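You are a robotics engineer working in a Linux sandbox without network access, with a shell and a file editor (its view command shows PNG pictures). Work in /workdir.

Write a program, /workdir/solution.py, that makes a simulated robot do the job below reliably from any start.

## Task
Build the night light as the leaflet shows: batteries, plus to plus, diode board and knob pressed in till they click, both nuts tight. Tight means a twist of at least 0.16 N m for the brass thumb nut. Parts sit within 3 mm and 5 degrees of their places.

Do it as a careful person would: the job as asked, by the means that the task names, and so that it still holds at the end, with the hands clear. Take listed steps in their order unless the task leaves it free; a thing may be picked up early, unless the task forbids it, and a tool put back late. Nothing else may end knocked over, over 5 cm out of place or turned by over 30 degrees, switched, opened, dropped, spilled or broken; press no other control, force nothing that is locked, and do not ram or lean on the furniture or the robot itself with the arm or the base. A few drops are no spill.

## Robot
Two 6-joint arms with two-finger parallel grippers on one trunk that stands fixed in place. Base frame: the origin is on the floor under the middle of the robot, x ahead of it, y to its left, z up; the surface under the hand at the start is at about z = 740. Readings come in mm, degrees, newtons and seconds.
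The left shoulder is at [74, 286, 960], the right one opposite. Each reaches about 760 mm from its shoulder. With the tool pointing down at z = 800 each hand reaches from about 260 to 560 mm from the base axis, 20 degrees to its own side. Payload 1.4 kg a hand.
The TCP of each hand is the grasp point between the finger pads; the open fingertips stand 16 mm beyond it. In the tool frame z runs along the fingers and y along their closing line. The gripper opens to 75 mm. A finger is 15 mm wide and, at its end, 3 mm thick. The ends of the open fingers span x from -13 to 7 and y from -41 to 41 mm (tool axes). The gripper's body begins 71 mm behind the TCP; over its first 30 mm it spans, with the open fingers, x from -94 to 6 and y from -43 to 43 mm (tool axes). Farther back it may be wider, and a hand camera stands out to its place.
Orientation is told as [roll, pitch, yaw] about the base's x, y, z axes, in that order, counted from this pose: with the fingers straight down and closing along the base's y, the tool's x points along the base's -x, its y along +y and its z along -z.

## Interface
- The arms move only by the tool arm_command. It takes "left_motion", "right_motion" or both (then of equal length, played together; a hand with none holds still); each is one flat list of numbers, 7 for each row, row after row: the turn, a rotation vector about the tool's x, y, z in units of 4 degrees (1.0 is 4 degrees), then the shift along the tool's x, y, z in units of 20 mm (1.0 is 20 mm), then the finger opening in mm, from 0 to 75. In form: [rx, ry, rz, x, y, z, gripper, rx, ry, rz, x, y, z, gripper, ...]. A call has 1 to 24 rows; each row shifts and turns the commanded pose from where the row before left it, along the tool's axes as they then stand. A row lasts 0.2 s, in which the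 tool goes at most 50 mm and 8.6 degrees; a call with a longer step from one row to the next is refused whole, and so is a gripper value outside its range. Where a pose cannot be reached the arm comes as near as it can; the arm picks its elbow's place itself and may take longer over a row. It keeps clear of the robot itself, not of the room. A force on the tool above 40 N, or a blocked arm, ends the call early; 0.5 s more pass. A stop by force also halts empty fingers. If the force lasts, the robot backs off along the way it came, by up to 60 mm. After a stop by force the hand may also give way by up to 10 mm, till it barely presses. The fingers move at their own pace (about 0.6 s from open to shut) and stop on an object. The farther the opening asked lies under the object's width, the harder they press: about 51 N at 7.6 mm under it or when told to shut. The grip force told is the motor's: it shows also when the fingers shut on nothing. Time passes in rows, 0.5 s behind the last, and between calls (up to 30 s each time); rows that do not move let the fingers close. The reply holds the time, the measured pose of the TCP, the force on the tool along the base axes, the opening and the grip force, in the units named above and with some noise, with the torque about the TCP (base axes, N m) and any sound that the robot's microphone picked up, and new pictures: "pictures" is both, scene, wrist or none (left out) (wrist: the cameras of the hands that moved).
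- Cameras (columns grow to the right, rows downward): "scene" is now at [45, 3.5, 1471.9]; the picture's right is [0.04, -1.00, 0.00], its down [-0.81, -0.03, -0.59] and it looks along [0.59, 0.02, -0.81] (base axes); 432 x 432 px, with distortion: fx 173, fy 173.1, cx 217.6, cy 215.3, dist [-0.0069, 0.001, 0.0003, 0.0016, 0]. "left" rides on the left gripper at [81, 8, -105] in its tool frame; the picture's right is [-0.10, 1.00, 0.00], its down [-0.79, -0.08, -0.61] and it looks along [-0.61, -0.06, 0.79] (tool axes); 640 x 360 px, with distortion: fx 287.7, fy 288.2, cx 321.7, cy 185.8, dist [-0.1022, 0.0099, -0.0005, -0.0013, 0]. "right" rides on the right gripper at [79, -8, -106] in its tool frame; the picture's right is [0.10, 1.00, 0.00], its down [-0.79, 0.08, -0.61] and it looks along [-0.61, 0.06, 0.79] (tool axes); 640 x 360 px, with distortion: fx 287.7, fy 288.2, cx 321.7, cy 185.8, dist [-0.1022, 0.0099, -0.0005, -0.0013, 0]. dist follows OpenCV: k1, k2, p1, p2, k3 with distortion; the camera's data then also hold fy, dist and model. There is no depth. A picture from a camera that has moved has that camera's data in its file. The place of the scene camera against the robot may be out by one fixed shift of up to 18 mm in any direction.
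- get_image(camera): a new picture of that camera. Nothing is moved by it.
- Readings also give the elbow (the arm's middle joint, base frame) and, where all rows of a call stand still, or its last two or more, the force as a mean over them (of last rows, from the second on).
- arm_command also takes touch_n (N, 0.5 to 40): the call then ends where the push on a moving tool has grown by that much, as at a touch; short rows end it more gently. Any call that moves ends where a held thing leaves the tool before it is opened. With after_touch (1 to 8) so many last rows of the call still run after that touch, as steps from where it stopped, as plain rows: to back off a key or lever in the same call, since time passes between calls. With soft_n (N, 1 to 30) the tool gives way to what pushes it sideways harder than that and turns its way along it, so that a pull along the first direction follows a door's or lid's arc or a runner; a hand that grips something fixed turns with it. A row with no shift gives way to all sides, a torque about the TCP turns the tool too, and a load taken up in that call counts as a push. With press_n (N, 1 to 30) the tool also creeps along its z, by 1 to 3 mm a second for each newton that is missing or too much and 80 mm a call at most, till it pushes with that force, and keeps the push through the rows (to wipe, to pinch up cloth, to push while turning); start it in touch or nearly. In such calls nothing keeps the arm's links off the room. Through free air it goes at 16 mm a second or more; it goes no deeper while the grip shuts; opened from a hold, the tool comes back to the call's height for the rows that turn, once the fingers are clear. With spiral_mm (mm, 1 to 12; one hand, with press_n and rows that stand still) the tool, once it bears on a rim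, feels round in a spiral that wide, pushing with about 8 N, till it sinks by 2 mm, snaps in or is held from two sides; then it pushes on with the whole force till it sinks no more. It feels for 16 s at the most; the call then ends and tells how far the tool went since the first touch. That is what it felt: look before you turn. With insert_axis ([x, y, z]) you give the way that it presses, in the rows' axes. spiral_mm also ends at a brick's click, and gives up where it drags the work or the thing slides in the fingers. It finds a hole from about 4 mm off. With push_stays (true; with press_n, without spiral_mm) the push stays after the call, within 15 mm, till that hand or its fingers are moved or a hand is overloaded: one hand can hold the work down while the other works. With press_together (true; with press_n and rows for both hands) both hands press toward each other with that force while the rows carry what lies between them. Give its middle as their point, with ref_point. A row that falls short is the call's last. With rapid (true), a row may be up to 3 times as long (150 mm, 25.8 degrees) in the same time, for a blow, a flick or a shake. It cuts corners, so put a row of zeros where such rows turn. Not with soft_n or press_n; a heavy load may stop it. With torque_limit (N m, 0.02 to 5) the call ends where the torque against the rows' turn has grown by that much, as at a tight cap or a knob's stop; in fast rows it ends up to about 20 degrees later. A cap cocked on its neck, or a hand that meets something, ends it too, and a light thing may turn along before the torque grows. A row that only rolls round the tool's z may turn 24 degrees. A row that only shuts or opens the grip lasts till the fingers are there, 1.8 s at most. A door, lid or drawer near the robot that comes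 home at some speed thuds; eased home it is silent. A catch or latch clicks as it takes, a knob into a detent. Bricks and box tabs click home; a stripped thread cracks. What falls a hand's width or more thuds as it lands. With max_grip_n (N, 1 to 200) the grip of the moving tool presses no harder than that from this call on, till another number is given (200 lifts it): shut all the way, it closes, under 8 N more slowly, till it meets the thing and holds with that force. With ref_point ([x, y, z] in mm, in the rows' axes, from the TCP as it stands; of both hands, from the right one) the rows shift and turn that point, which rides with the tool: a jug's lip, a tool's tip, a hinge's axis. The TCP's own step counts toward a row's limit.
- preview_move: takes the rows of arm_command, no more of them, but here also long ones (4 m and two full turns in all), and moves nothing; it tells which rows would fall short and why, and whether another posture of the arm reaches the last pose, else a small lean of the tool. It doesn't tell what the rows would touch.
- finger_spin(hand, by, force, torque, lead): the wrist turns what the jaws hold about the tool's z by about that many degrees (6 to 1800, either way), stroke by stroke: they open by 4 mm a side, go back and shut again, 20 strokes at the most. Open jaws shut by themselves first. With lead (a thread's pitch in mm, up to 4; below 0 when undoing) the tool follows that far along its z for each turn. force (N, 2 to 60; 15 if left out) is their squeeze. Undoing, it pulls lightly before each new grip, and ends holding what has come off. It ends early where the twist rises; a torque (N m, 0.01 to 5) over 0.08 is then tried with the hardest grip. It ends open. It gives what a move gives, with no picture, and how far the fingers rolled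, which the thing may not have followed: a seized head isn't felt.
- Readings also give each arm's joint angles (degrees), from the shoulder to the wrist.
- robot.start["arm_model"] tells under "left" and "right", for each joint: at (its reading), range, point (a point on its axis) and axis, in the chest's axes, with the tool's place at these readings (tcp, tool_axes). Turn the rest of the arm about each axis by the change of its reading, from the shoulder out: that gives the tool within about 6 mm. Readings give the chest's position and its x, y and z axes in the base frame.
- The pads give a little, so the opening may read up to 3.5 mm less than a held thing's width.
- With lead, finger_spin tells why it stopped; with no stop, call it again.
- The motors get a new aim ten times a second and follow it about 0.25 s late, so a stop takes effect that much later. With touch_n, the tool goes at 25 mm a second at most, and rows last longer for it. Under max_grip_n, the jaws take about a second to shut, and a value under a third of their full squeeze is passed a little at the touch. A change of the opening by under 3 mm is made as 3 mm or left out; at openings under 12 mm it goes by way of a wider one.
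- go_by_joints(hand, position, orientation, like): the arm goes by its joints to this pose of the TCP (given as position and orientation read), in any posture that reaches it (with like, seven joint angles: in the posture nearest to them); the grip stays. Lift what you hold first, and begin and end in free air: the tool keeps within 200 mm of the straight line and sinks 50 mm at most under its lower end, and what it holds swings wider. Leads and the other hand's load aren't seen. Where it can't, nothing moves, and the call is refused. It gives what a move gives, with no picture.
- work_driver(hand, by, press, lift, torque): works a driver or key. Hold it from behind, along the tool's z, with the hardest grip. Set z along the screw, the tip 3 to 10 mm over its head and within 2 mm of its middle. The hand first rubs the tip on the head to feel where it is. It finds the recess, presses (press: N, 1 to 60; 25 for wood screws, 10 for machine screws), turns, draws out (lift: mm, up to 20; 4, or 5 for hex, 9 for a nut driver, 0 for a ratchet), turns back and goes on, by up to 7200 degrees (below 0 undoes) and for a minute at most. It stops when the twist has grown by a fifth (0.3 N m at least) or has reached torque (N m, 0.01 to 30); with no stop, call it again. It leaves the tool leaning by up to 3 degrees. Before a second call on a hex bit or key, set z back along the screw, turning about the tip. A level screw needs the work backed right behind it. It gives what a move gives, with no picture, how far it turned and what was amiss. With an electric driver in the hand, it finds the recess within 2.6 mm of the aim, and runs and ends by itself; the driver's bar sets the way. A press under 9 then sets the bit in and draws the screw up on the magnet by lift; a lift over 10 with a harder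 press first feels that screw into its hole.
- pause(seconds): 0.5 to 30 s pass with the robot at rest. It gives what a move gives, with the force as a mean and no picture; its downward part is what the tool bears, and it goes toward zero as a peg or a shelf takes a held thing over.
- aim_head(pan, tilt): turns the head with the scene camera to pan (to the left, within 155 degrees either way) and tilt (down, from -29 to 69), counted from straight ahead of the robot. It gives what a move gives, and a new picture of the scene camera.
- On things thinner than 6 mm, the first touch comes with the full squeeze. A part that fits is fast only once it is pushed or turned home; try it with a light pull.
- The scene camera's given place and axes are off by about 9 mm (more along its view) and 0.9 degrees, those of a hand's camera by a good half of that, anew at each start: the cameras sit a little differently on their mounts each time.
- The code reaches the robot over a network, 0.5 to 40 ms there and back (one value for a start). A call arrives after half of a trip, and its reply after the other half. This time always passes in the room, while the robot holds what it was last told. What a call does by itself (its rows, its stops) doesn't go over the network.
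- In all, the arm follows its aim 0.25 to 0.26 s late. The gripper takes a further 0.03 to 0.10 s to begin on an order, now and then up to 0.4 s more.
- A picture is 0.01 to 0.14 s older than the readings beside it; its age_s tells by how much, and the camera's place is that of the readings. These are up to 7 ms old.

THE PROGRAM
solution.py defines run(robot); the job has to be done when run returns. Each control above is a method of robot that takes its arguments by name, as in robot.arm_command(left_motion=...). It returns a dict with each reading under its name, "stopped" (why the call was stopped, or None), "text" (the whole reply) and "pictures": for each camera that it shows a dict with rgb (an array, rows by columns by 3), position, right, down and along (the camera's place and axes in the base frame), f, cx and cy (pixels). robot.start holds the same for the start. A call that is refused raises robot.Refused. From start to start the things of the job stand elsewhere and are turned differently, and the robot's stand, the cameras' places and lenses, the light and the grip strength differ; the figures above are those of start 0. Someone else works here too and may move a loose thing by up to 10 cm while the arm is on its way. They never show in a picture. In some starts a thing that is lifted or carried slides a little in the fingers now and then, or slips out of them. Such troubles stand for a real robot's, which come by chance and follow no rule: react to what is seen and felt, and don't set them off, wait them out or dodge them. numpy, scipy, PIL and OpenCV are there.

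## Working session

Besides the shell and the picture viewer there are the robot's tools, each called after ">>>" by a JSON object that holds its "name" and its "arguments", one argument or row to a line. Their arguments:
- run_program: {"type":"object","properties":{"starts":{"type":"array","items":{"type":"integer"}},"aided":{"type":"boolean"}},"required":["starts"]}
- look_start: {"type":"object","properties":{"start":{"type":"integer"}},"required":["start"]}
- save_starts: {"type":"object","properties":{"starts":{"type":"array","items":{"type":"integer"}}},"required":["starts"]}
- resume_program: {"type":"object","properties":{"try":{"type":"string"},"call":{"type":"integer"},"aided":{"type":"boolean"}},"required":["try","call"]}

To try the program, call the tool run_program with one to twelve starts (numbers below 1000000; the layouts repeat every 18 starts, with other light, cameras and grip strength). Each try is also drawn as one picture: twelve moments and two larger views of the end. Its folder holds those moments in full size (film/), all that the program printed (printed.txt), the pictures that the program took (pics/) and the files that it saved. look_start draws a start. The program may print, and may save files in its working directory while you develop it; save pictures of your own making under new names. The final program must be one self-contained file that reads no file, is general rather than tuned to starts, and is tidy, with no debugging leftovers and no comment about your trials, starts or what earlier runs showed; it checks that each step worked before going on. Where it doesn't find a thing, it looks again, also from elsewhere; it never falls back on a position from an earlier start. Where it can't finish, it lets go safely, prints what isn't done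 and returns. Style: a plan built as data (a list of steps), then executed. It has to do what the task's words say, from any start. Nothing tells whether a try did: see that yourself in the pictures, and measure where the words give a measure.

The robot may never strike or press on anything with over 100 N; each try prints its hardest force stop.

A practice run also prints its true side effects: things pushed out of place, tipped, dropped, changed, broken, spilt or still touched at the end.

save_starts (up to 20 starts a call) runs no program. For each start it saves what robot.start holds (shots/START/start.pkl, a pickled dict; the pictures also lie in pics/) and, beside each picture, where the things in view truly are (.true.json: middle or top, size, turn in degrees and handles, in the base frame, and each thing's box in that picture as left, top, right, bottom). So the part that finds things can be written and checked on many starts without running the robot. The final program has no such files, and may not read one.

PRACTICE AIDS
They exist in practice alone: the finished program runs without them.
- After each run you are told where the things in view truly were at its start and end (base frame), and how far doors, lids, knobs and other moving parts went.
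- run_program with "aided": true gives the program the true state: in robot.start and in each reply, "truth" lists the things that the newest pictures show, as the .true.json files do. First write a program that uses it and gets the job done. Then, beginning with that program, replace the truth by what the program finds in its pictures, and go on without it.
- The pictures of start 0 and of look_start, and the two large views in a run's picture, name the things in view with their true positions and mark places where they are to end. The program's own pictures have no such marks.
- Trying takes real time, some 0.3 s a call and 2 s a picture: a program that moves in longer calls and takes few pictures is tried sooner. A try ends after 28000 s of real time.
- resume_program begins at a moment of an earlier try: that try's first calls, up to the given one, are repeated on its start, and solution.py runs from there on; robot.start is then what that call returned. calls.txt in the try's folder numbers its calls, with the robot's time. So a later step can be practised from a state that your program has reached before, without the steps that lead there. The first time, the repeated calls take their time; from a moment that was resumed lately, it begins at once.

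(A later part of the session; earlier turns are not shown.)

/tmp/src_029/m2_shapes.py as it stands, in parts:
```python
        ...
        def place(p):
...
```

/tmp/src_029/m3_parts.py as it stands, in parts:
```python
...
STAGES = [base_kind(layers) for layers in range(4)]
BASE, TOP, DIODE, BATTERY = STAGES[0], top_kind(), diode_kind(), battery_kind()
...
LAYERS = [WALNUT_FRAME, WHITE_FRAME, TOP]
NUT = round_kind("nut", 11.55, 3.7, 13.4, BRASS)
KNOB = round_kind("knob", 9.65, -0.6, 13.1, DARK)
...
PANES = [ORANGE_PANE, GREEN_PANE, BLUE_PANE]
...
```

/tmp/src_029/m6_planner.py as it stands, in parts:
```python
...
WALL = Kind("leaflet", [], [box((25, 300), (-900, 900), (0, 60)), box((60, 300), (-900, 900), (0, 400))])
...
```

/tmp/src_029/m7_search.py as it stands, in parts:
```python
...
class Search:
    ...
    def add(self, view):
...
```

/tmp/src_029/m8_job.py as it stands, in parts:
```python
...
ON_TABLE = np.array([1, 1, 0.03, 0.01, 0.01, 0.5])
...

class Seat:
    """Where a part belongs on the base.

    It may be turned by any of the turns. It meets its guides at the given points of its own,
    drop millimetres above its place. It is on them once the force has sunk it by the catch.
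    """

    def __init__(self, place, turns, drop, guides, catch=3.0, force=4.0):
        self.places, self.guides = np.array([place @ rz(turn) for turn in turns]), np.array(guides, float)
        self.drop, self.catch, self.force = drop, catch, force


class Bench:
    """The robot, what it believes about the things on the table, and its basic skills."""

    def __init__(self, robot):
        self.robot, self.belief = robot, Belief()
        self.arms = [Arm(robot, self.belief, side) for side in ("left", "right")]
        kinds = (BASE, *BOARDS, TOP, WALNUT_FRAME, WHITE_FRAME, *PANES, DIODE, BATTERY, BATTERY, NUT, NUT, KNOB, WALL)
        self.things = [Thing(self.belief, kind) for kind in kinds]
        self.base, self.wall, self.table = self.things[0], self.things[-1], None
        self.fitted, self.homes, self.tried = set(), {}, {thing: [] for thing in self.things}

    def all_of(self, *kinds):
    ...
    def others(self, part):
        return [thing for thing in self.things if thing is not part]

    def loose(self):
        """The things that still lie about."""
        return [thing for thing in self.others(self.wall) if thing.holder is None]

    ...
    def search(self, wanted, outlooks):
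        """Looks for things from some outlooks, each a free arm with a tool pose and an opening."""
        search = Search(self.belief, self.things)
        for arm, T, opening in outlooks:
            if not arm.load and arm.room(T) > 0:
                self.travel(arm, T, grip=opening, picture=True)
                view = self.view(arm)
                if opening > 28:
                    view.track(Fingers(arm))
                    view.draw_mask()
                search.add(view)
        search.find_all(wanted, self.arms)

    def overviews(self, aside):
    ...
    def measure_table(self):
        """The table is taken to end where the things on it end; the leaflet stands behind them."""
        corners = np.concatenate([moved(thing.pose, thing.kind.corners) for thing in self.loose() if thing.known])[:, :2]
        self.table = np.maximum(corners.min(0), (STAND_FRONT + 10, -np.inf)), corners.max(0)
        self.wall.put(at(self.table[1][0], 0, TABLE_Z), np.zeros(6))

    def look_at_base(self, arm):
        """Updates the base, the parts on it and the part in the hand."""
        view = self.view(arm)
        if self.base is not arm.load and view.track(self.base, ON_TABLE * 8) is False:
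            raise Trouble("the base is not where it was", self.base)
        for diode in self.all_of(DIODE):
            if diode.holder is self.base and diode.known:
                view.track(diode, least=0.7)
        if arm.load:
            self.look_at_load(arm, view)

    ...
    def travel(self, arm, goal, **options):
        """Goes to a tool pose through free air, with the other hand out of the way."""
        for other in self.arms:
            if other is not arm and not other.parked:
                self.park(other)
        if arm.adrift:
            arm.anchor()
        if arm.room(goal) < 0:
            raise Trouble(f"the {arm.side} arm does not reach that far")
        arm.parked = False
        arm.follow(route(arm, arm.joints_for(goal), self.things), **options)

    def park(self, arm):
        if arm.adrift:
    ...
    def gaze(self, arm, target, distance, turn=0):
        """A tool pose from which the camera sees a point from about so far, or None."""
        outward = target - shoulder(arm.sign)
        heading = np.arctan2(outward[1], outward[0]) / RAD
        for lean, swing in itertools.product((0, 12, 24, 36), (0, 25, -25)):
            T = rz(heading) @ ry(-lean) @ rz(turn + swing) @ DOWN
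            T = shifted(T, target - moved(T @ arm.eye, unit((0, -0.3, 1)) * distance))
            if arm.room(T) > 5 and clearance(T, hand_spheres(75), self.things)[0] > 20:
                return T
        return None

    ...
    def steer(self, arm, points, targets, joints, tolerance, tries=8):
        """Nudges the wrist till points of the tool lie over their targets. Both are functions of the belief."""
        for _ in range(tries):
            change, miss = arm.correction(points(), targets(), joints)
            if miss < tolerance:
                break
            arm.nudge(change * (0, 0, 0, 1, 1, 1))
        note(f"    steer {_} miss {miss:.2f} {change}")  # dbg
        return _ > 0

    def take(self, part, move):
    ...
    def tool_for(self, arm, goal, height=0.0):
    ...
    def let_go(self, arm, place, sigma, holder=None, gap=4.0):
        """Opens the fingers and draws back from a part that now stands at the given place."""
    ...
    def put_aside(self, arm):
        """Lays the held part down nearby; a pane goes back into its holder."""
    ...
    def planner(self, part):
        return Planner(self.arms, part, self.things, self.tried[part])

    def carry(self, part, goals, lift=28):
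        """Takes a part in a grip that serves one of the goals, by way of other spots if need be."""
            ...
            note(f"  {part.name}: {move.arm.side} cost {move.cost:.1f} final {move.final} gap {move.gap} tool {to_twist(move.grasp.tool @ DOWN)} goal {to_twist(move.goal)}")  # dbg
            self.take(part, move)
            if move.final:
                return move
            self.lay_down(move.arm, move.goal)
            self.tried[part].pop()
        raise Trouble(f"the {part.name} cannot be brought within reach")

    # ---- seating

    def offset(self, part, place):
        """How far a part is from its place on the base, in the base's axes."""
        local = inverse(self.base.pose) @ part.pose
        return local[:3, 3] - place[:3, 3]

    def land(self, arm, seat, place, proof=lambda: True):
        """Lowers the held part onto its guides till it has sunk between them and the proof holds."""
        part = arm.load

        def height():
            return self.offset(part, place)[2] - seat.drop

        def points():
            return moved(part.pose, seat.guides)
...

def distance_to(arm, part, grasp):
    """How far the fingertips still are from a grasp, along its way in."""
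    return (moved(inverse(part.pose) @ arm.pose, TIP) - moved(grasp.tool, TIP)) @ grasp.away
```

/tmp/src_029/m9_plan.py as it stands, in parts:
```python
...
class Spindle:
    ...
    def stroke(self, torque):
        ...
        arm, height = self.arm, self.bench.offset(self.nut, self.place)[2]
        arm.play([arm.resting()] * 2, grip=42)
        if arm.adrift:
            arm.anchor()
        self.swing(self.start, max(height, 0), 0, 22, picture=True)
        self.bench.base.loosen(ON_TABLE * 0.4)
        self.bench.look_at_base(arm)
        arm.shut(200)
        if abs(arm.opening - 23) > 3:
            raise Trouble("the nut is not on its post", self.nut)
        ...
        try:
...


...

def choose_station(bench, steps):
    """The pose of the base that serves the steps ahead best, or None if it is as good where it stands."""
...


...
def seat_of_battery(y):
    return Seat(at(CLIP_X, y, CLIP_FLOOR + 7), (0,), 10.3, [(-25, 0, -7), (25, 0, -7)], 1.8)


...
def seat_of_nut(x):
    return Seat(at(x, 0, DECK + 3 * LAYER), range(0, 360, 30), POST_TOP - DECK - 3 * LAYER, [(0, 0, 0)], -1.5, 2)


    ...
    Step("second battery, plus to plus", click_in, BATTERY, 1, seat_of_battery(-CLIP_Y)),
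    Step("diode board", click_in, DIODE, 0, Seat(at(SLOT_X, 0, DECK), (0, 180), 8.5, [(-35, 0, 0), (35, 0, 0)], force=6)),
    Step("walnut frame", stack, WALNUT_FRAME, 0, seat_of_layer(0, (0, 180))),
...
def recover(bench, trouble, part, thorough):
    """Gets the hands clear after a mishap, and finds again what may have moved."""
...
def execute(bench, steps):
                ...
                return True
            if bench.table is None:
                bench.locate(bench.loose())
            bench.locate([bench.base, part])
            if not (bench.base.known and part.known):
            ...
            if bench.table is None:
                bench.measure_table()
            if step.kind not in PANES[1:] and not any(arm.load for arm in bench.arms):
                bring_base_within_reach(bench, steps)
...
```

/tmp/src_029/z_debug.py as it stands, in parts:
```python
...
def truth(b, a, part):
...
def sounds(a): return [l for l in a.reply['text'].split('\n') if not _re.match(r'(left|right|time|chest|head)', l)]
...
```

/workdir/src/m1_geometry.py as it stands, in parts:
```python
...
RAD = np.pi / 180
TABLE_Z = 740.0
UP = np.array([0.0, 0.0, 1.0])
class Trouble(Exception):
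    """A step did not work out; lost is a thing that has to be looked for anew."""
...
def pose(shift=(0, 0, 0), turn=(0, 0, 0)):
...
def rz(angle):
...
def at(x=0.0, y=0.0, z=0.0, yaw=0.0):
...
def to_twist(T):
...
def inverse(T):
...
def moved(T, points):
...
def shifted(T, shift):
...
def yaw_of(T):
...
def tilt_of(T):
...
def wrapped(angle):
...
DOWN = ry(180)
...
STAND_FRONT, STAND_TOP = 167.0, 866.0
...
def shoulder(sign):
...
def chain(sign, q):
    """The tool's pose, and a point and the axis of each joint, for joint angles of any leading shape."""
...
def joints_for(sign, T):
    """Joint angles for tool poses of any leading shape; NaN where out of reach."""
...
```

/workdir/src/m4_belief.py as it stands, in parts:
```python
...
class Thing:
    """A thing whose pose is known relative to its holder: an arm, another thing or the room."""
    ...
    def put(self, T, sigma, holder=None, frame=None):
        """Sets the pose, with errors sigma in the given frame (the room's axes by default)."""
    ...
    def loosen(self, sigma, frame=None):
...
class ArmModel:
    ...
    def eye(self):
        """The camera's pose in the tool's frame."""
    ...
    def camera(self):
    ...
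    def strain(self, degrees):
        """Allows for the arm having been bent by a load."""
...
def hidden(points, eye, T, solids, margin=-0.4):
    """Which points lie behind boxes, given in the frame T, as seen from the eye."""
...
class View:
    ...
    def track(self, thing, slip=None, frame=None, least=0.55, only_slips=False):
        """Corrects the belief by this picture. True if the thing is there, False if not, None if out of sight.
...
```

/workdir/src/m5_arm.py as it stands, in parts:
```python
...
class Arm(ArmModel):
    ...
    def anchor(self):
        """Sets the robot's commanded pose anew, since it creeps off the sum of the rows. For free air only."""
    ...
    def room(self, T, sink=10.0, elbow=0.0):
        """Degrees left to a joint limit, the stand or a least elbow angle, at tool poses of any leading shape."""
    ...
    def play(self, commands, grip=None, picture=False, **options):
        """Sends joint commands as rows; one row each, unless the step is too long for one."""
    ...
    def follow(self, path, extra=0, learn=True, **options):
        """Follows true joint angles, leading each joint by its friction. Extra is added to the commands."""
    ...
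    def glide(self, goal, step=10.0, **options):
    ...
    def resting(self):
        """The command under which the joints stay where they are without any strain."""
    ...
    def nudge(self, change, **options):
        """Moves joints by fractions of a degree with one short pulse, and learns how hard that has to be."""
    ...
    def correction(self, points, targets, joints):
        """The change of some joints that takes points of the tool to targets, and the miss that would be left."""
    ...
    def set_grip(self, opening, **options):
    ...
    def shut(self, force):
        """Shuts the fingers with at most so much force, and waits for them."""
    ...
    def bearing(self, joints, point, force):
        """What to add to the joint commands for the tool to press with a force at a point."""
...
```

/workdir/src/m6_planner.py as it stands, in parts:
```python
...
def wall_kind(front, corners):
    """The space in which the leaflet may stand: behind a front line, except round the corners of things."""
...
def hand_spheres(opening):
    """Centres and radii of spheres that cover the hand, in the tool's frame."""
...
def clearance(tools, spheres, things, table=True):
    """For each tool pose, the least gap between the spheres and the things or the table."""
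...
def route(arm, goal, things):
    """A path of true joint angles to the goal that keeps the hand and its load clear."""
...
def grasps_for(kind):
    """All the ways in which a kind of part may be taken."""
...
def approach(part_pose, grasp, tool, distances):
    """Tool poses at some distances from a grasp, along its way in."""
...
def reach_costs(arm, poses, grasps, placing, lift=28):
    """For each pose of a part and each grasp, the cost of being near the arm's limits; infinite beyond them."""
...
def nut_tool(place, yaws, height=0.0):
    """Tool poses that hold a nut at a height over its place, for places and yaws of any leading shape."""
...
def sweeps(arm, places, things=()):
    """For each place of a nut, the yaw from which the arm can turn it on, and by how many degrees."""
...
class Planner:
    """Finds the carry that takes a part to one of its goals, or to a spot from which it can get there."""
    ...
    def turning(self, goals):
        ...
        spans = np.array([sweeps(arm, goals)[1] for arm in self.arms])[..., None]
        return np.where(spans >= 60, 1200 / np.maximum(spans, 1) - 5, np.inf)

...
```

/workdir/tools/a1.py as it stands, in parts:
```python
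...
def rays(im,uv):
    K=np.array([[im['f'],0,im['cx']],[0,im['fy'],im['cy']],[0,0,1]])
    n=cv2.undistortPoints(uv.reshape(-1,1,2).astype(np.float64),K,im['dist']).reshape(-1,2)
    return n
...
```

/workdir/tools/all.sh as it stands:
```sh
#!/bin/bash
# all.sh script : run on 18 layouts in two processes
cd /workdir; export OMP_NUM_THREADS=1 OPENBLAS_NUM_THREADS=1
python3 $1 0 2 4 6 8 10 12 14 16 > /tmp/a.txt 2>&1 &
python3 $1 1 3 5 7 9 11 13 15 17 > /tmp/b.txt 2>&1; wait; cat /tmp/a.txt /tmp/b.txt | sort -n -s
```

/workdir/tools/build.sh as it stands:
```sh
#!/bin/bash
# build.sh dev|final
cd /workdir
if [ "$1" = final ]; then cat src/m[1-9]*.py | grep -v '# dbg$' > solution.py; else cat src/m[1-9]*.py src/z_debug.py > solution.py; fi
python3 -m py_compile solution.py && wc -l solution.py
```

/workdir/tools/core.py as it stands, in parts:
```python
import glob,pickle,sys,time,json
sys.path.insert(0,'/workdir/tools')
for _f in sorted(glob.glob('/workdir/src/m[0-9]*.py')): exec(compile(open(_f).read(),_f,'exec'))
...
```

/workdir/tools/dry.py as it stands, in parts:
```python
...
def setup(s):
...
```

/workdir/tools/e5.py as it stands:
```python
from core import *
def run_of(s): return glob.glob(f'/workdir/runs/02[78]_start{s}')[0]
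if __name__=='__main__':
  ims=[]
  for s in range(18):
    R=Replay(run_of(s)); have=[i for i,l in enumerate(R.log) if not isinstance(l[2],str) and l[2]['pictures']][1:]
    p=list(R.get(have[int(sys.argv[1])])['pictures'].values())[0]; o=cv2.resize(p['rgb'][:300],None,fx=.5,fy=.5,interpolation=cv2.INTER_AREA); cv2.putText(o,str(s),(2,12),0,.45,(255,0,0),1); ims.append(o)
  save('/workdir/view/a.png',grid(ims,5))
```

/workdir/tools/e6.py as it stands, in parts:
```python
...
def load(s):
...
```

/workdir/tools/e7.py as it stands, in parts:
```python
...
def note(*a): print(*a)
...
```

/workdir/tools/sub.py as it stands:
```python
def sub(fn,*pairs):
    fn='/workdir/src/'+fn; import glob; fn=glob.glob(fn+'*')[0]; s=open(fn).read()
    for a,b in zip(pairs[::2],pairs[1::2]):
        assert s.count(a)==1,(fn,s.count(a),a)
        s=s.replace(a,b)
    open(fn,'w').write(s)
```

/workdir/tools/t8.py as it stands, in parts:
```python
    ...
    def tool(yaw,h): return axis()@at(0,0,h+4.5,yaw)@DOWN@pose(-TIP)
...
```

```bash
cd /workdir; cat > /tmp/p2.py <<'E'
import sys,re; sys.path.insert(0,'/workdir/tools')
from sub import sub
s=open('/workdir/src/m8_job.py').read()
a=s.index('class Seat:'); b=s.index('class Bench:'); s=s[:a]+s[b:]
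a=s.index('    def land(self'); b=s.index('def distance_to'); s=s[:a].rstrip()+'\n\n\n'+s[b:]
s=s.replace('    # ---- seating\n\n','')
open('/workdir/src/m8_job.py','w').write(s)
sub('m8','''NUT, NUT, KNOB, WALL)''','''NUT, NUT, KNOB)''',
'''        self.base, self.wall, self.table = self.things[0], self.things[-1], None
''','''        self.base, self.wall, self.table = self.things[0], Thing(self.belief, wall_kind(0, np.zeros((0, 2)))), None
        self.obstacles = [*self.things, self.wall]
''',
'''return [thing for thing in self.things if thing is not part]''','''return [thing for thing in self.obstacles if thing is not part]''',
'''for thing in self.others(self.wall) if thing.holder is None]''','''for thing in self.things if thing.holder is None]''',
'''        self.table = np.maximum(corners.min(0), (STAND_FRONT + 10, -np.inf)), corners.max(0)
        self.wall.put(at(self.table[1][0], 0, TABLE_Z), np.zeros(6))
''','''        self.table = self.table or (np.maximum(corners.min(0), (STAND_FRONT + 10, -np.inf)), corners.max(0))
        self.wall.kind = wall_kind(self.table[1][0], corners)
        self.wall.put(at(z=TABLE_Z), np.zeros(6))
''',
'''        if arm.adrift:
            arm.anchor()
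        if arm.room(goal) < 0:
            raise Trouble(f"the {arm.side} arm does not reach that far")
        arm.parked = False
        arm.follow(route(arm, arm.joints_for(goal), self.things), **options)
''','''        if arm.room(goal) < 0:
            raise Trouble(f"the {arm.side} arm does not reach that far")
        arm.parked = False
        arm.anchor()
        arm.follow(route(arm, arm.joints_for(goal), self.obstacles), **options)
''',
'''        if arm.adrift:
            arm.anchor()
        arm.follow(route(arm, arm.joints_for(at(270, arm.sign * 420, 950, arm.sign * 30) @ DOWN), self.things))
''','''        arm.anchor()
        arm.follow(route(arm, arm.joints_for(at(270, arm.sign * 420, 950, arm.sign * 30) @ DOWN), self.obstacles))
''',
'''hand_spheres(75), self.things)[0] > 20''','''hand_spheres(75), self.obstacles)[0] > 20''',
'''Planner(self.arms, part, self.things, self.tried[part])''','''Planner(self.arms, part, self.obstacles, self.tried[part])''',
'''        """Nudges the wrist till points of the tool lie over their targets. Both are functions of the belief."""
        for _ in range(tries):
            change, miss = arm.correction(points(), targets(), joints)
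            if miss < tolerance:
                break
            arm.nudge(change * (0, 0, 0, 1, 1, 1))
        note(f"    steer {_} miss {miss:.2f} {change}")  # dbg
        return _ > 0
''','''        """Nudges the wrist till points of the tool lie over their targets, both given as functions. Counts the nudges."""
        for count in range(tries + 1):
            change, miss = arm.correction(points(), targets(), joints)
            if miss < tolerance or count == tries:
                note(f"    steer {count} miss {miss:.2f} {change}")  # dbg
                return count
            arm.nudge(change * (0, 0, 0, 1, 1, 1))
''',
'''            view = self.view(arm)
            before, arm.way_out = part.pose, part.pose[:3, :3] @ grasp.away
            if not view.track(part, (8, 8, 2, 3, 3, 5)):
                raise Trouble(f"the {part.name} is not where it was", part)
            if np.linalg.norm(before[:3, 3] - part.position) > 15:
                raise Trouble(f"the {part.name} has been moved")
''','''            arm.way_out = part.pose[:3, :3] @ grasp.away
            self.look_at_part(arm, part)
''',
'''    def look_at_base(self, arm):
''','''    def look_at_part(self, arm, part):
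        """Updates a part that is about to be taken. Where panes hide a small one, they guide the hand instead."""
        view, before = self.view(arm), part.position
        screens = [pane for pane in self.all_of(*PANES) if pane.known and part.kind.spins is not None
                   and hidden(before[None] + 7 * UP, arm.camera[:3, 3], pane.pose, pane.kind.solids, 10).any()]
        for pane in screens:
            view.track(pane)
        if not view.track(part, None if screens else (8, 8, 2, 3, 3, 5)) and not screens:
            raise Trouble(f"the {part.name} is not where it was", part)
        if np.linalg.norm(before - part.position) > 15:
            raise Trouble(f"the {part.name} has been moved")

    def look_at_base(self, arm):
''')
s=open('/workdir/src/m9_plan.py').read()
a=s.index('def choose_station')
head='''

# ----------------------------------------------------------------- seating

THREAD, TIGHT = 6.5, 0.22
AIMS = [(0, 0), (0, 0), (0.8, 0), (-0.8, 0), (0, 0.7), (0, -0.7), (0, 0), (1.6, 0), (-1.6, 0)]


class Seat:
    """Where a part belongs on the base.

    It may be turned by any of the turns. It meets its guides at the given points of its own, drop
    millimetres above its place. It is on them once it has sunk by the catch, no more than play aside.
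    """

    def __init__(self, place, turns, drop, guides, catch=3.0, play=4.0):
        self.places, self.guides = np.array([place @ rz(turn) for turn in turns]), np.array(guides, float)
        self.drop, self.catch, self.play = drop, catch, play


class Landing:
    """Brings the part in a hand down to one of the places of its seat."""

    def __init__(self, bench, arm, seat, place):
        self.bench, self.arm, self.part, self.seat, self.place = bench, arm, arm.load, seat, place

    @property
    def goal(self):
        return self.bench.base.pose @ self.place

    @property
    def gap(self):
        """How far the part is above the tops of its guides."""
        return self.bench.offset(self.part, self.place)[2] - self.seat.drop

    @property
    def centred(self):
        return np.linalg.norm(self.bench.offset(self.part, self.place)[:2]) < self.seat.play

    @property
    def lever(self):
        """How far the part sinks for each degree of the shoulder."""
        return RAD * (np.linalg.norm((self.part.position - shoulder(self.arm.sign))[:2]) - 20)

    def guides(self):
        return moved(self.part.pose, self.seat.guides)

    def look(self):
        """Looks again after the part has borne on the base."""
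        self.bench.base.loosen(ON_TABLE * 0.3)
        self.arm.strain(0.15)
        self.bench.look_at_base(self.arm)

    def land(self, finish):
        """Sets the part onto its guides, aiming anew till finish has got it home from there."""
        bench, arm = self.bench, self.arm
        bench.travel(arm, bench.tool_for(arm, self.goal, self.seat.drop + 18), picture=True)
        bench.look_at_base(arm)
        arm.heard = ""
        for aim in AIMS:
            self.hover(aim)
            self.sink()
            note("    landed", aim, bench.offset(self.part, self.place), self.gap, truth(bench, arm, self.part))  # dbg
            if ("snap" in arm.heard or self.gap < -self.seat.catch and self.centred) and finish():
                return
            arm.glide(shifted(arm.pose, UP * max(9, 8 - self.gap)), step=5, learn=False)
            arm.anchor()
        raise Trouble(f"the {self.part.name} does not find its way into its place")

    def hover(self, aim):
        """Holds the part where the shoulder alone would swing it onto its guides, or by the aim beside them."""
        bench, arm, joints = self.bench, self.arm, (1, 3, 4, 5)

        def targets():
            return moved(bench.base.pose @ at(*aim, self.seat.drop) @ self.place, self.seat.guides)
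        for count in range(4):
            for _ in range(3):
                if 2.5 < self.gap < 8 and arm.correction(self.guides(), targets(), joints)[1] < 3.5:
                    break
                touching = arm.joints_for(bench.tool_for(arm, self.goal, self.seat.drop))
                arm.glide(arm.chain(touching - (0, 5 / self.lever, 0, 0, 0, 0))[0], step=5)
            bench.look_at_base(arm)
            if not bench.steer(arm, self.guides, targets, joints, 0.5 if count else 0.3, 5):
                break
        note("    hover", bench.offset(self.part, self.place), self.gap, arm.motors.round(), arm.droop)  # dbg

    def sink(self):
        """Lets the shoulder down till the part bears on something, and works it in if it has not sunk."""
        arm = self.arm
        sink = np.array([0, arm.friction[1] + (self.gap + max(self.seat.catch, 1) + 3) / self.lever, 0, 0, 0, 0])
        arm.play([arm.resting() + sink * share for share in (0.6, 0.75, 0.9, 1, 1)])
        note("    sunk", self.bench.offset(self.part, self.place), self.gap, arm.reply[arm.side + "_ft_force"])  # dbg
        if self.gap > -self.seat.catch - 0.5:
            self.rub(3, 2.4)
            note("    rubbed", self.bench.offset(self.part, self.place), self.gap, arm.reply[arm.side + "_ft_force"])  # dbg
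        self.look()

    def rub(self, force, size):
        """Bears down and works the wrist round in a spiral, out to size times its friction."""
        arm, angles = self.arm, np.arange(15) * np.pi / 3
        middle = arm.resting() + arm.bearing(arm.joints, self.guides().mean(0), -UP * force) + arm.friction * (0, 1, 0, 0, 0, 0)
        ways = np.c_[np.zeros((15, 3)), np.cos(angles), np.sin(angles), np.cos(1.5 * angles)]
        arm.play([middle, *(middle + arm.friction * ways * np.linspace(1.3, size, 15)[:, None]), middle, middle])

    def lower(self):
        """Slides the part down its guides. Tells whether it has got to its place."""
        bench, arm = self.bench, self.arm
        for count in range(5):
            height = self.gap + self.seat.drop
            if height < 1.5:
                break
            if count > 2:
                self.rub(6, 2)
            else:
                arm.glide(bench.tool_for(arm, self.goal, max(height - 22, -3)), step=4, learn=False)
            note("    lowered", bench.offset(self.part, self.place), arm.reply[arm.side + "_ft_force"])  # dbg
        self.look()
        misses = self.guides() - moved(self.goal, self.seat.guides)
        note("    down", misses.ravel())  # dbg
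        return abs(misses).max() < 4.5 and misses[:, 2].mean() < 2.5

    def press(self):
        """Bears down on the part with growing force. Tells whether it has clicked."""
        arm = self.arm
        for force in (4, 8, 12, 17, 22, 27, 31):
            push = arm.bearing(arm.joints, self.goal[:3, 3], -UP * force)
            end = arm.resting() + push + arm.friction * np.clip(push / 1.5, -1, 1) * (0, 1, 0, 0, 0, 0)
            with contextlib.suppress(Trouble):
                arm.play([*np.linspace(arm.command, end, 4)[1:], end])
            note("    press", force, arm.reply[arm.side + "_ft_force"], arm.pose[:3, 3], sounds(arm))  # dbg
            if "snap" in arm.heard or arm.reply["stopped"] or np.linalg.norm(arm.reply[arm.side + "_ft_force"]) > 34:
                break
        arm.play(np.linspace(arm.command, arm.resting(), 3)[1:])
        arm.strain(0.25)
        self.bench.base.loosen(ON_TABLE * 0.7)
        return "snap" in arm.heard

    def leave(self, gap=4.0):
        """Lets go of the seated part and looks at it."""
        bench, arm, part = self.bench, self.arm, self.part
        bench.fitted.add(part)
        if part.kind in LAYERS:
            bench.base.kind = STAGES[LAYERS.index(part.kind) + 1]
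        bench.let_go(arm, self.goal, (0.4, 0.4, 0.4, 0.4, 0.3, 0.3), bench.base, gap)
        part.known = part.kind not in LAYERS
        bench.base.loosen(ON_TABLE * 0.5)
        bench.look_at_base(arm)
        if part.known:
            bench.view(arm).track(part, (4, 2, 6, 5, 8, 3), self.goal)
        note("  left", bench.offset(part, self.place), tilt_of(part.local), truth(bench, arm, part))  # dbg


class Spindle:
    """One hand's strokes about a post. A nut goes down as the yaw falls."""

    def __init__(self, bench, arm, nut, seat):
        self.bench, self.arm, self.nut, self.place = bench, arm, nut, seat.places[0]
        (self.start,), (self.span,) = sweeps(arm, self.axis[None], bench.others(nut))

    @property
    def axis(self):
        return self.bench.base.pose @ self.place

    @property
    def height(self):
        return self.bench.offset(self.nut, self.place)[2]

    @property
    def yaw(self):
        middle = self.start - self.span / 2
        return middle + wrapped(yaw_of(inverse(self.axis) @ self.arm.pose @ DOWN) - middle)

    def swing(self, goal, height, force, step, **options):
        """Turns the hand about the post, bearing down with a force."""
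        arm, yaws = self.arm, np.linspace(self.yaw, goal, int(abs(goal - self.yaw) / step) + 2)[1:]
        tools = nut_tool(self.axis, yaws, height)
        if arm.load:
            tools = tools @ pose(moved(inverse(nut_tool(np.eye(4), 0)), (0, 0, 0)) - self.nut.local[:3, 3])
        path = arm.joints_for(tools)
        if not np.isfinite(path).all():
            raise Trouble("the nut has got out of reach")
        arm.follow(path, np.array([arm.bearing(q, self.axis[:3, 3], -UP * force) for q in path]), False, rapid=True, **options)

    def takes_thread(self, landing):
        """Gives the held nut a first stroke, a look and a light pull. Tells whether it stays on."""
        arm = self.arm
        self.swing(self.start - self.span, THREAD - 0.5, 2.5, 12, picture=True)
        landing.look()
        centred, before = landing.centred, arm.pose[2, 3]
        note("    turned", self.bench.offset(self.nut, self.place), self.span, truth(self.bench, arm, self.nut))  # dbg
        arm.play([arm.resting() + arm.bearing(arm.joints, self.axis[:3, 3], UP * 3.5) - arm.friction * (0, 1, 0, 0, 0, 0)] * 3)
        note("    pull", arm.pose[2, 3] - before)  # dbg
        if centred and arm.pose[2, 3] - before < 3:
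            return True
        self.swing(self.start, THREAD + 10, 0, 12)
        return False

    def stroke(self, torque):
        """Goes back with open fingers, grips the nut and turns it. Tells whether the torque was reached."""
        arm, height = self.arm, self.height
        arm.play([arm.resting()] * 2, grip=42)
        arm.anchor()
        self.swing(self.start, max(height, 0), 0, 22, picture=True)
        self.bench.base.loosen(ON_TABLE * 0.4)
        self.bench.look_at_base(arm)
        arm.shut(200)
        if abs(arm.opening - 23) > 3:
            raise Trouble("the nut is not on its post", self.nut)
        before = self.yaw
        try:
            self.swing(self.start - self.span, max(height, 0) - 0.3, 1, 16 if height > 1 else 10, torque_limit=torque)
        except Trouble:
            if "torque" not in (arm.reply["stopped"] or ""):
                raise
        self.nut.local = shifted(self.place, UP * (height - (before - self.yaw) / 360))
        note(f"    stroke {before - self.yaw:.0f} h {height:.1f} {bool(arm.reply['stopped'])}", to_twist(inverse(self.axis) @ arm.pose @ DOWN)[:3], arm.reply[arm.side + "_ft_force"], arm.reply[arm.side + "_torque"], arm.opening, arm.reply[arm.side + "_grip_force"], sounds(arm))  # dbg
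        return bool(arm.reply["stopped"])


# ------------------------------------------------------------------- steps

MOVING_COST = 9.0


def fetch(bench, part, seat):
    """Takes a part in a grip that serves its seat. Gives the landing that is to follow."""
    def goals():
        return bench.base.pose @ seat.places
    if part.holder in bench.arms:
        arm = part.holder
        costs = reach_costs(arm, goals(), [arm.grasp], True, seat.drop + 18)[:, 0]
        if arm.grasp.exact and np.isfinite(costs.min()):
            return Landing(bench, arm, seat, seat.places[costs.argmin()])
        bench.put_aside(arm)
    move = bench.carry(part, goals, seat.drop + 18)
    return Landing(bench, move.arm, seat, seat.places[abs(goals() - move.goal).sum((1, 2)).argmin()])


def stack(bench, part, seat):
    """Lowers a part over its posts or into its slot."""
    landing = fetch(bench, part, seat)
    landing.land(landing.lower)
    landing.leave()


def click_in(bench, part, seat):
    """Presses a part into its place till it clicks."""
    landing = fetch(bench, part, seat)
    landing.land(landing.press)
    landing.leave(2 if part.kind is BATTERY else 4)


def start_nut(bench, nut, seat):
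    """Sets a nut onto its post and turns it into the thread."""
    landing = fetch(bench, nut, seat)
    spindle = Spindle(bench, landing.arm, nut, seat)
    landing.place = spindle.place @ rz(yaw_of(inverse(spindle.axis) @ nut_tool(spindle.axis, spindle.start) @ nut.local))
    landing.land(lambda: spindle.takes_thread(landing))
    nut.put(shifted(spindle.axis, UP * THREAD), np.full(6, 0.01), bench.base)
    landing.arm.load = None
    return spindle


def return_to_nut(bench, nut, seat):
    """Brings open fingers round a nut that is on its post already."""
    spindle = max((Spindle(bench, arm, nut, seat) for arm in bench.arms), key=lambda spindle: spindle.span)
    arm, height = spindle.arm, max(spindle.height, 0)
    bench.travel(arm, nut_tool(spindle.axis, spindle.start, height + 25), grip=42, picture=True)
    bench.look_at_base(arm)
    arm.glide(nut_tool(spindle.axis, spindle.start, height), step=6)
    return spindle


def screw_on(bench, nut, seat):
    """Turns a nut down its post till two strokes in a row have met the torque."""
    spindle = (return_to_nut if nut.holder is bench.base else start_nut)(bench, nut, seat)
    arm, stops = spindle.arm, 0
    while stops < 2:
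        if spindle.height < -4:
            raise Trouble("the nut does not get tight")
        stops = stops + 1 if spindle.stroke(TIGHT if spindle.height > -1.5 else 0.18) else 0
    arm.set_grip(42)
    if spindle.height > 2:
        raise Trouble("the nut jams on its way")
    nut.local = spindle.place
    bench.fitted.add(nut)
    arm.glide(shifted(arm.pose, UP * 26), step=7, learn=False, picture=True)
    bench.look_at_base(arm)
    note("  left", truth(bench, arm, nut))  # dbg


'''
open('/workdir/src/m9_plan.py','w').write(head+s[a:])
sub('m9','''[(0, 0, 0)], -1.5, 2)''','''[(0, 0, 0)], -2, 1.8)''','''[(-35, 0, 0), (35, 0, 0)], force=6)''','''[(-35, 0, 0), (35, 0, 0)], 2)''',
'''(25, 0, -7)], 1.8)''','''(25, 0, -7)], 1)''',
'''            if bench.table is None:
                bench.measure_table()
''','''            bench.measure_table()
''')
sub('m6','''np.where(spans >= 60, 1200''','''np.where(spans >= 90, 1200''')
E
python3 /tmp/p2.py; tools/build.sh dev; sed -n '/^TRIES/,$p' src/m9_plan.py | head -5; cat tools/e7.py
```

```text
2322 solution.py
TRIES = 7


def recover(bench, trouble, part, thorough):
    """Gets the hands clear after a mishap, and finds again what may have moved."""
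from e6 import *
def note(*a): print(*a)
import core; core.note=note
def prep(s):
    b,shots,tr=load(s); S=Search(b.belief,b.things)
    for a,r in shots:
        a.reply=r; a.take_reading(r); v=View(a,r['pictures'][a.side],b.things)
        if a.opening>28: v.track(Fingers(a))
        S.add(v)
    for k in range(len(S.shots)): S.recall(k).draw_mask()
    return b,S,tr
def err(t,tr):
    c=moved(t.pose,(t.kind.low+t.kind.high)/2); u=min([u for u in tr if NAMES[u['name']] is t.kind],key=lambda u:np.linalg.norm(c-u['centre']))
    return c-u['centre'],wrapped(yaw_of(t.pose)-u['yaw']),tilt_of(t.pose),u['tilt']
if __name__=='__main__':
  for s in map(int,sys.argv[1:]):
    b,S,tr=prep(s)
    for t,turns in zip(b.things[:3],((0,180),(0,90,180,270),(0,90))):
        t0=time.time(); G=S.guesses(t.kind,740,3); t1=time.time()
        o,T,tally=S.choose(t,[(T@rz(k),(50,50,.1,.05,.05,10),i) for T,i in G for k in turns]); S.suppose(t,*o)
        print(s,t.name,'%.1f %.1f'%(t1-t0,time.time()-t1),tally,err(t,tr))
```

```bash
cd /workdir; cat > /tmp/p3.py <<'E'
import sys,re; sys.path.insert(0,'/workdir/tools')
from sub import sub
sub('m9','''def recover(bench, trouble, part, thorough):''','''def recover(bench, trouble, thorough):''',
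'''    step, trouble = steps[0], None
''','''    step, trouble, missing = steps[0], None, False
''','''recover(bench, trouble, part, thorough=count % 3 == 0)''','''recover(bench, trouble, thorough=missing or count % 3 == 0)''',
'''            if not (bench.base.known and part.known):
                raise''','''            missed_before, missing = missing, not (bench.base.known and part.known)
            if missing and missed_before:
                break
            if missing:
                raise''')
E
python3 /tmp/p3.py; sed -i 's/b\.things)/b.obstacles)/g' tools/dry.py; tools/build.sh dev; time tools/all.sh tools/dry.py
```

```text
2325 solution.py
0  | BASE(347,25,90) l0 | bat r2 | bat r2 | dio r1 | wal l1 | whi l16> l1 | top l1 | nut r13> l0/220 | nut r0/220 | kno r0 | ora r1 | gre r5 | blu r8 52s
1  | BASE(399,75,-150) l0 | bat l9 | bat l4 | dio r0 | wal l1 | whi l1 | top l1 | nut r7/220 | nut r8> l0/220 | kno l1 | ora r1 | gre r2 | blu r5 52s
2  | BASE(348,50,120) l0 | bat r13> r2 | bat r10> r2 | dio r9 | wal l20> l2 | whi l1 | top l1 | nut r8> l0/220 | nut r0/220 | knob FAIL no arm can take the knob to its place | ora r2 | gre r1 | blu r3 71s
3  | BASE(372,0,90) l1 | bat r2 | bat r4 | dio r0 | wal l1 | whi l7 | top l1 | nut r8> l0/220 | nut r0/220 | kno r0 | ora r1 | gre r5 | blu r8 53s
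4  | BASE(401,75,-120) l0 | bat r6 | bat l2 | dio r0 | wal l1 | whi l16> l1 | top l1 | nut r1/210 | nut r8> l0/220 | kno r1 | ora r1 | gre r2 | blu r4 59s
5  | BASE(292,150,-90) l0 | bat l3 | bat l2 | dio r3 | wal l1 | whi l2 | top l1 | nut r2/180 | nut r9> l0/220 | kno l0 | ora r1 | gre r1 | blu r2 60s
6  | BASE(363,0,90) l0 | bat r2 | bat r3 | dio r0 | wal l1 | whi l2 | top l1 | nut r12> l0/220 | nut FAIL no arm can take the nut to its place | kno r0 | ora r1 | gre r5 | blu r8 42s
7  | BASE(364,150,-90) l2 | bat l2 | bat l4 | dio r1 | wal l1 | whi l19> l1 | top l4 | nut r0/220 | nut l2/220 | kno l0 | ora r1 | gre r7 | blu r11 51s
8  | BASE(348,75,120) l0 | bat l2 | bat r11> l2 | dio r2 | wal l4 | whi l1 | top l5 | nut r14> l0/220 | nut r0/220 | kno r0 | ora r3 | gre r2 | blu r3 62s
9  | bat r3 | bat r9> l2 | dio r0 | wal l1 | whi l16> l1 | top l1 | nut r0/220 | nut r10> l1/210 | kno r0 | ora r0 | gre r2 | blu r4 54s
10  | BASE(364,0,-90) l1 | bat r24 | bat l3 | dio r1 | wal l1 | whi l15> l1 | top l1 | nut r0/220 | nut r8> l0/220 | kno r0 | ora r0 | gre r4 | blu r7 42s
11  | BASE(407,0,120) l1 | bat r2 | bat r2 | dio r0 | wal l1 | whi l2 | top l1 | nut r8> l0/220 | nut r0/220 | kno r0 | ora r0 | gre r5 | blu r9 55s
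12  | BASE(363,125,-120) l0 | bat l2 | bat l2 | dio r1 | wal l1 | whi l1 | top l1 | nut r3/220 | nut r12>[ROUTE] l0/220 | kno l1 | ora r1 | gre r1 | blu r2 53s
13  | BASE(353,-50,-90) r0 | bat r2 | bat r2 | dio r0 | wal l1 | whi l15> l1 | top l1 | nut FAIL no arm can take the nut to its place | nut r0/220 | kno r2 | ora r0 | gre r4 | blu r6 52s
14  | BASE(395,150,-120) l0 | bat l6 | bat l6 | dio l4 | wal l1 | whi l1[ROUTE] | top l1 | nut r0/220 | nut r9> l0/220 | kno l2 | ora l2 | gre r2 | blu r2 63s
15  | BASE(399,0,-60) r0 | bat r29 | bat r2 | dio r0 | wal l1 | whi l17> l1 | top l1 | nut r0/220 | nut r10> l0/220 | kno r0 | ora r0 | gre r1 | blu r5 74s
16  | BASE(370,50,-90) l0 | bat r3 | bat r2 | dio r0 | wal l3 | whi l19> l1 | top l1 | nut r0/220 | nut r8> l0/220 | kno r0 | ora r0 | gre r5 | blu r8 49s
17  | BASE(365,-25,120) l0 | bat r15 | bat r10> r2 | dio r0 | wal l1 | whi l1 | top l1 | nut r3/210 | nut r1/220 | kno l0 | ora r0 | gre r0 | blu r0 60s
real	8m32.465s
user	15m37.722s
sys	0m58.945s
```

```bash
cd /workdir; cat > tools/h3.py <<'E'
from dry import *
core.note=lambda *a:None
def why(s,kind,n):
    b=setup(s); part=b.all_of(kind)[n]; print(s,kind.name,n,to_twist(part.pose).round(0))
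    for t in b.things:
        if t is not part and np.linalg.norm((t.position-part.position)[:2])<170: print('   near',t.name,to_twist(t.pose).round(0)[[0,1,2,5]])
    G=grasps_for(kind); out=[]
    for a in b.arms:
        c=reach_costs(a,part.pose,G,False)[0]; print('  ',a.side,'reachable',np.isfinite(c).sum(),'dist %.0f'%np.linalg.norm((part.position-shoulder(a.sign))[:2]))
        for g in np.flatnonzero(np.isfinite(c)):
            T=approach(part.pose,G[g],G[g].tool,(2.5,14,28)); sp=hand_spheres(G[g].width+6.4)
            gaps={t.name:clearance(T,sp,[t],False).min() for t in b.others(part)}; k=min(gaps,key=gaps.get)
            out.append((round(gaps[k],1),k,a.side,round(c[g],1),to_twist(G[g].tool@DOWN).round(0)))
    for o in sorted(out,key=lambda o:-o[0])[:4]: print('    ',o)
for s,k,n in [(2,KNOB,0),(6,NUT,1),(13,NUT,0),(10,BATTERY,0),(15,BATTERY,0),(17,BATTERY,0),(12,NUT,1)]: why(s,k,n)
E
python3 tools/h3.py | sed 's/  */ /g; s/np.float64//g; s/array//'
```

```text
2 knob 0 [ 221. -151. 744. 10. -20. -54.]
 near pane board [ 353. -245. 740. -90.]
 near orange pane [ 373. -179. 746. -90.]
 near diode board [ 219. -297. 745. -7.]
 near battery [ 244. -203. 753. 160.]
 near battery [273. -70. 747. 2.]
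 left reachable 2 dist 479
 right reachable 2 dist 219
 ((4.3), 'pane board', 'left', (3.0), ([ 3., 13., 16., -31., 41., 70.]))
 ((3.6), 'pane board', 'right', (2.5), ([ 7., 11., 16., -25., 43., 56.]))
 ((3.5), 'pane board', 'right', (2.8), ([ 9., 9., 16., -19., 45., 42.]))
 ((1.1), 'battery', 'left', (3.3), ([ 0., 13., 16., -37., 37., 84.]))
6 nut 1 [ 657. -334. 740. 0. 0. 159.]
 near pane board [ 503. -295. 740. -90.]
 near green pane [ 598. -357. 746. -90.]
 near blue pane [ 598. -229. 746. -90.]
 near nut [ 665. -421. 740. -72.]
 left reachable 0 dist 871
 right reachable 25 dist 598
 ((-4.2), 'green pane', 'right', (0.0), ([ 6., 3., 22., -39., -10., -146.]))
 ((-5.7), 'green pane', 'right', (0.0), ([ 5., 5., 22., -35., -15., -131.]))
 ((-7.3), 'green pane', 'right', (0.0), ([ 7., 2., 22., -43., -6., -160.]))
 ((-8.8), 'green pane', 'right', (1.9), ([ 3., 6., 22., -31., -18., -117.]))
13 nut 0 [ 647. -409. 740. 0. 0. -84.]
 near pane board [ 503. -345. 740. -90.]
 near green pane [ 598. -407. 746. -90.]
 near blue pane [ 598. -279. 746. -90.]
 left reachable 0 dist 920
 right reachable 28 dist 597
 ((-11.7), 'green pane', 'right', (0.0), ([ -0., -7., 22., 24., -24., 88.]))
 ((-12.3), 'green pane', 'right', (0.0), ([ -2., -7., 22., 20., -26., 73.]))
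 ((-16.4), 'green pane', 'right', (0.0), ([ -8., -5., 21., 10., -39., 29.]))
 ((-16.4), 'green pane', 'right', (0.0), ([ -3., -6., 22., 16., -27., 59.]))
10 battery 0 [ 491. -180. 753. 0. 0. -92.]
 near pane board [ 503. -295. 740. -90.]
 near orange pane [ 523. -229. 746. -90.]
 near blue pane [ 598. -229. 746. -90.]
 near battery [ 400. -163. 753. -27.]
 near nut [ 468. -340. 746. 90.]
 near knob [ 368. -285. 743. 70.]
 left reachable 0 dist 645
 right reachable 72 dist 447
 ((-1.4), 'pane board', 'right', (0.0), ([ 29., -0., 13., 62., -0., 169.]))
 ((-1.5), 'pane board', 'right', (0.0), ([27., 0., 13., 0., 20., 0.]))
 ((-1.5), 'pane board', 'right', (0.0), ([ 24., -0., 14., 31., -0., 177.]))
 ((-1.5), 'pane board', 'right', (0.0), ([ 27., -0., 14., 47., -0., 174.]))
15 battery 0 [ 442. -250. 753. 0. 0. -87.]
 near pane board [ 453. -295. 740. -90.]
 near orange pane [ 473. -229. 746. -90.]
 near green pane [ 548. -357. 746. -90.]
 near blue pane [ 548. -229. 746. -90.]
 near battery [ 353. -205. 753. -90.]
 near knob [ 400. -274. 746. 150.]
 left reachable 0 dist 670
 right reachable 88 dist 385
 ((-2.0), 'pane board', 'right', (0.0), ([-24., 0., 14., 0., -20., 0.]))
 ((-2.0), 'pane board', 'right', (1.5), ([-27., 0., 14., 0., -30., 0.]))
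 ((-2.0), 'pane board', 'right', (0.0), ([ -27., 0., 13., 31., -0., -177.]))
 ((-2.1), 'pane board', 'right', (0.0), ([-21., 0., 14., 0., -10., 0.]))
17 battery 0 [ 399. -223. 753. 0. 0. 101.]
 near pane board [ 416. -328. 740. -87.]
 near orange pane [ 432. -261. 746. -87.]
 near blue pane [ 507. -257. 746. -87.]
 near diode board [ 329. -362. 746. 81.]
 near battery [ 269. -157. 747. -148.]
 near knob [ 336. -151. 740. -100.]
 left reachable 7 dist 623
 right reachable 89 dist 348
 ((0.9), 'pane board', 'left', (0.0), ([ 29., -0., 13., 62., -0., 169.]))
 ((0.8), 'pane board', 'right', (0.0), ([32., 0., 11., 0., 40., 0.]))
 ((0.7), 'pane board', 'left', (0.0), ([ 27., -0., 14., 47., -0., 174.]))
 ((0.7), 'pane board', 'right', (0.0), ([29., 0., 13., 0., 30., 0.]))
12 nut 1 [ 546. -315. 740. 0. 0. -101.]
 near green pane [ 498. -257. 746. -90.]
 left reachable 0 dist 784
 right reachable 109 dist 486
 ((1.6), 'pane board', 'right', (0.0), ([ 1., -4., 22., 18., -14., 104.]))
 ((-1.1), 'leaflet', 'right', (0.0), ([ -0., -4., 22., 16., -16., 89.]))
 ((-3.6), 'pane board', 'right', (0.0), ([ -2., -7., 22., 20., -26., 73.]))
 ((-3.8), 'leaflet', 'right', (0.0), ([ 2., -4., 22., 21., -12., 119.]))
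```

```bash
cd /workdir; cat tools/pics.py; cat tools/e6.py | head -30; python3 - <<'E'
import json
for t in json.load(open('shots/13/pics/000_scene.true.json')) if isinstance(json.load(open('shots/13/pics/000_scene.true.json')),list) else json.load(open('shots/13/pics/000_scene.true.json')).items(): print(t)
E
```

```text
# pics.py run cols scale crop(x0,y0,x1,y1|-) idx...   montage of logged pictures by call index
from core import *
R=Replay(glob.glob('/workdir/runs/'+sys.argv[1]+'*')[0]); cols=int(sys.argv[2]); sc=float(sys.argv[3]); crop=[0,0,640,360] if sys.argv[4]=='-' else [int(x) for x in sys.argv[4].split(',')]
have=[i for i,l in enumerate(R.log) if not isinstance(l[2],str) and l[2]['pictures']]; out=[]
for a in sys.argv[5:]:
    idx=[i for i in have if int(a.split(':')[0])<=i<=int(a.split(':')[1])] if ':' in a else [min(have,key=lambda i:abs(i-int(a)))]
    for i in idx:
        for k,p in R.get(i)['pictures'].items():
            o=cv2.resize(p['rgb'][crop[1]:crop[3],crop[0]:crop[2]],None,fx=sc,fy=sc,interpolation=cv2.INTER_CUBIC if sc>1 else cv2.INTER_AREA)
            o=(255*(o/255.)**.8).astype(np.uint8); cv2.putText(o,f'{i}{k[0]}',(2,12),0,.45,(255,0,0),1); out.append(o)
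save('/workdir/view/a.png',grid(out,cols))
from e5 import *
from lay import layout
NAMES=dict(KINDS); NAMES.update({'pane parts board':PANE_BOARD,'frame parts board':FRAME_BOARD})
def load(s):
    R=Replay(run_of(s)); b=Bench(R); shots=[]; T={}
    for i,l in enumerate(R.log):
        if i and not isinstance(l[2],str) and l[2]['pictures'] and l[0]=='arm_command':
            r=R.get(i); shots.append(([a for a in b.arms if a.side in r['pictures']][0],r))
    tr=[]
    for l in R.log:
        for t in (l[2].get('truth') or []) if not isinstance(l[2],str) else []:
            if t['name'] in NAMES and not any(u['name']==t['name'] and u['centre']==t['centre'] for u in tr): tr.append(t)
    return b,shots,tr
if __name__=='__main__':
  for s in map(int,sys.argv[1:]):
    b,shots,tr=load(s)
    for kind,level in ((BASE,740),(PANE_BOARD,740),(FRAME_BOARD,740),(TOP,752),(WALNUT_FRAME,750),(WHITE_FRAME,750),(DIODE,744),(BATTERY,744),(NUT,744),(KNOB,744)):
        t0=time.time(); C=[]
        for k,(a,r) in enumerate(shots):
            a.take_reading(r); v=View(a,r['pictures'][a.side],b.things)
            C+=[(sc,k,T) for sc,T in sightings(v,kind,level)]
        C.sort(key=lambda c:-c[0]); P=np.array([t['centre'][:2] for t in tr if NAMES[t['name']] is kind])
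        print(s,kind.name,'%.1fs'%(time.time()-t0),len(C),' '.join('%.2f%s'%(sc,'+' if np.linalg.norm(P-T[:2,3],axis=1).min()<45 else '-') for sc,k,T in C[:12]))
('time_s', 0.0)
('things', [{'name': 'night light base', 'centre': [453.0, -36.0, 769.0], 'size': [250.0, 90.0, 59.0], 'yaw': -66.0, 'tilt': 0, 'foot_top_z': [740.0, 799.0], 'box': [192, 201, 259, 243]}, {'name': 'walnut frame', 'centre': [423.0, 274.0, 761.0], 'size': [234.0, 58.0, 10.0], 'yaw': -83.0, 'tilt': 0, 'foot_top_z': [756.0, 766.0], 'box': [107, 218, 157, 238]}, {'name': 'white acrylic frame', 'centre': [602.0, 296.0, 761.0], 'size': [234.0, 58.0, 10.0], 'yaw': -83.0, 'tilt': 0, 'foot_top_z': [756.0, 766.0], 'box': [126, 190, 166, 197]}, {'name': 'slotted top plate', 'centre': [505.0, 364.0, 760.0], 'size': [234.0, 58.0, 10.0], 'yaw': 88.0, 'tilt': 4, 'foot_top_z': [746.0, 774.0], 'box': [90, 201, 153, 217]}, {'name': 'orange acrylic pane', 'centre': [523.0, -279.0, 775.0], 'size': [92.0, 4.0, 59.0], 'yaw': -90.0, 'tilt': 0, 'foot_top_z': [746.0, 805.0], 'box': [273, 196, 298, 203]}, {'name': 'green acrylic pane', 'centre': [598.0, -407.0, 793.0], 'size': [92.0, 4.0, 94.0], 'yaw': -90.0, 'tilt': 0, 'foot_top_z': [746.0, 840.0], 'box': [302, 174, 327, 188]}, {'name': 'blue acrylic pane', 'centre': [598.0, -279.0, 810.0], 'size': [92.0, 4.0, 128.0], 'yaw': -90.0, 'tilt': 0, 'foot_top_z': [746.0, 874.0], 'box': [271, 168, 298, 188]}, {'name': 'diode board', 'centre': [347.0, -395.0, 749.0], 'size': [96.0, 42.0, 10.0], 'yaw': -116.0, 'tilt': 5, 'foot_top_z': [740.0, 757.0], 'box': [311, 233, 341, 255]}, {'name': 'dimmer knob', 'centre': [487.0, -311.0, 753.0], 'size': [20.0, 20.0, 15.0], 'yaw': 95.0, 'tilt': 0, 'foot_top_z': [746.0, 761.0], 'box': [291, 208, 297, 214]}, {'name': 'blue battery', 'centre':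 [448.0, -223.0, 753.0], 'size': [50.0, 14.0, 14.0], 'yaw': -141.0, 'tilt': 0, 'foot_top_z': [746.0, 760.0], 'box': [268, 214, 280, 225]}, {'name': 'blue battery', 'centre': [384.0, -287.0, 753.0], 'size': [50.0, 14.0, 14.0], 'yaw': 163.0, 'tilt': 0, 'foot_top_z': [746.0, 760.0], 'box': [291, 228, 296, 242]}, {'name': 'brass thumb nut', 'centre': [647.0, -409.0, 747.0], 'size': [24.0, 24.0, 14.0], 'yaw': -84.0, 'tilt': 0, 'foot_top_z': [740.0, 754.0]}, {'name': 'brass thumb nut', 'centre': [475.0, -435.0, 753.0], 'size': [24.0, 24.0, 14.0], 'yaw': -126.0, 'tilt': 0, 'foot_top_z': [746.0, 760.0], 'box': [323, 210, 331, 216]}, {'name': 'frame parts board', 'centre': [512.0, 285.0, 748.0], 'size': [270.0, 260.0, 16.0], 'yaw': -83.0, 'tilt': 0, 'foot_top_z': [740.0, 756.0], 'box': [104, 186, 167, 243]}, {'name': 'pane parts board', 'centre': [503.0, -345.0, 750.0], 'size': [270.0, 260.0, 20.0], 'yaw': -90.0, 'tilt': 0, 'foot_top_z': [740.0, 760.0], 'box': [264, 181, 346, 239]}])
```

```bash
cd /workdir; python3 tools/pics.py 029_start27 3 0.8 - 330:345; echo
```

```text
(no output)
```

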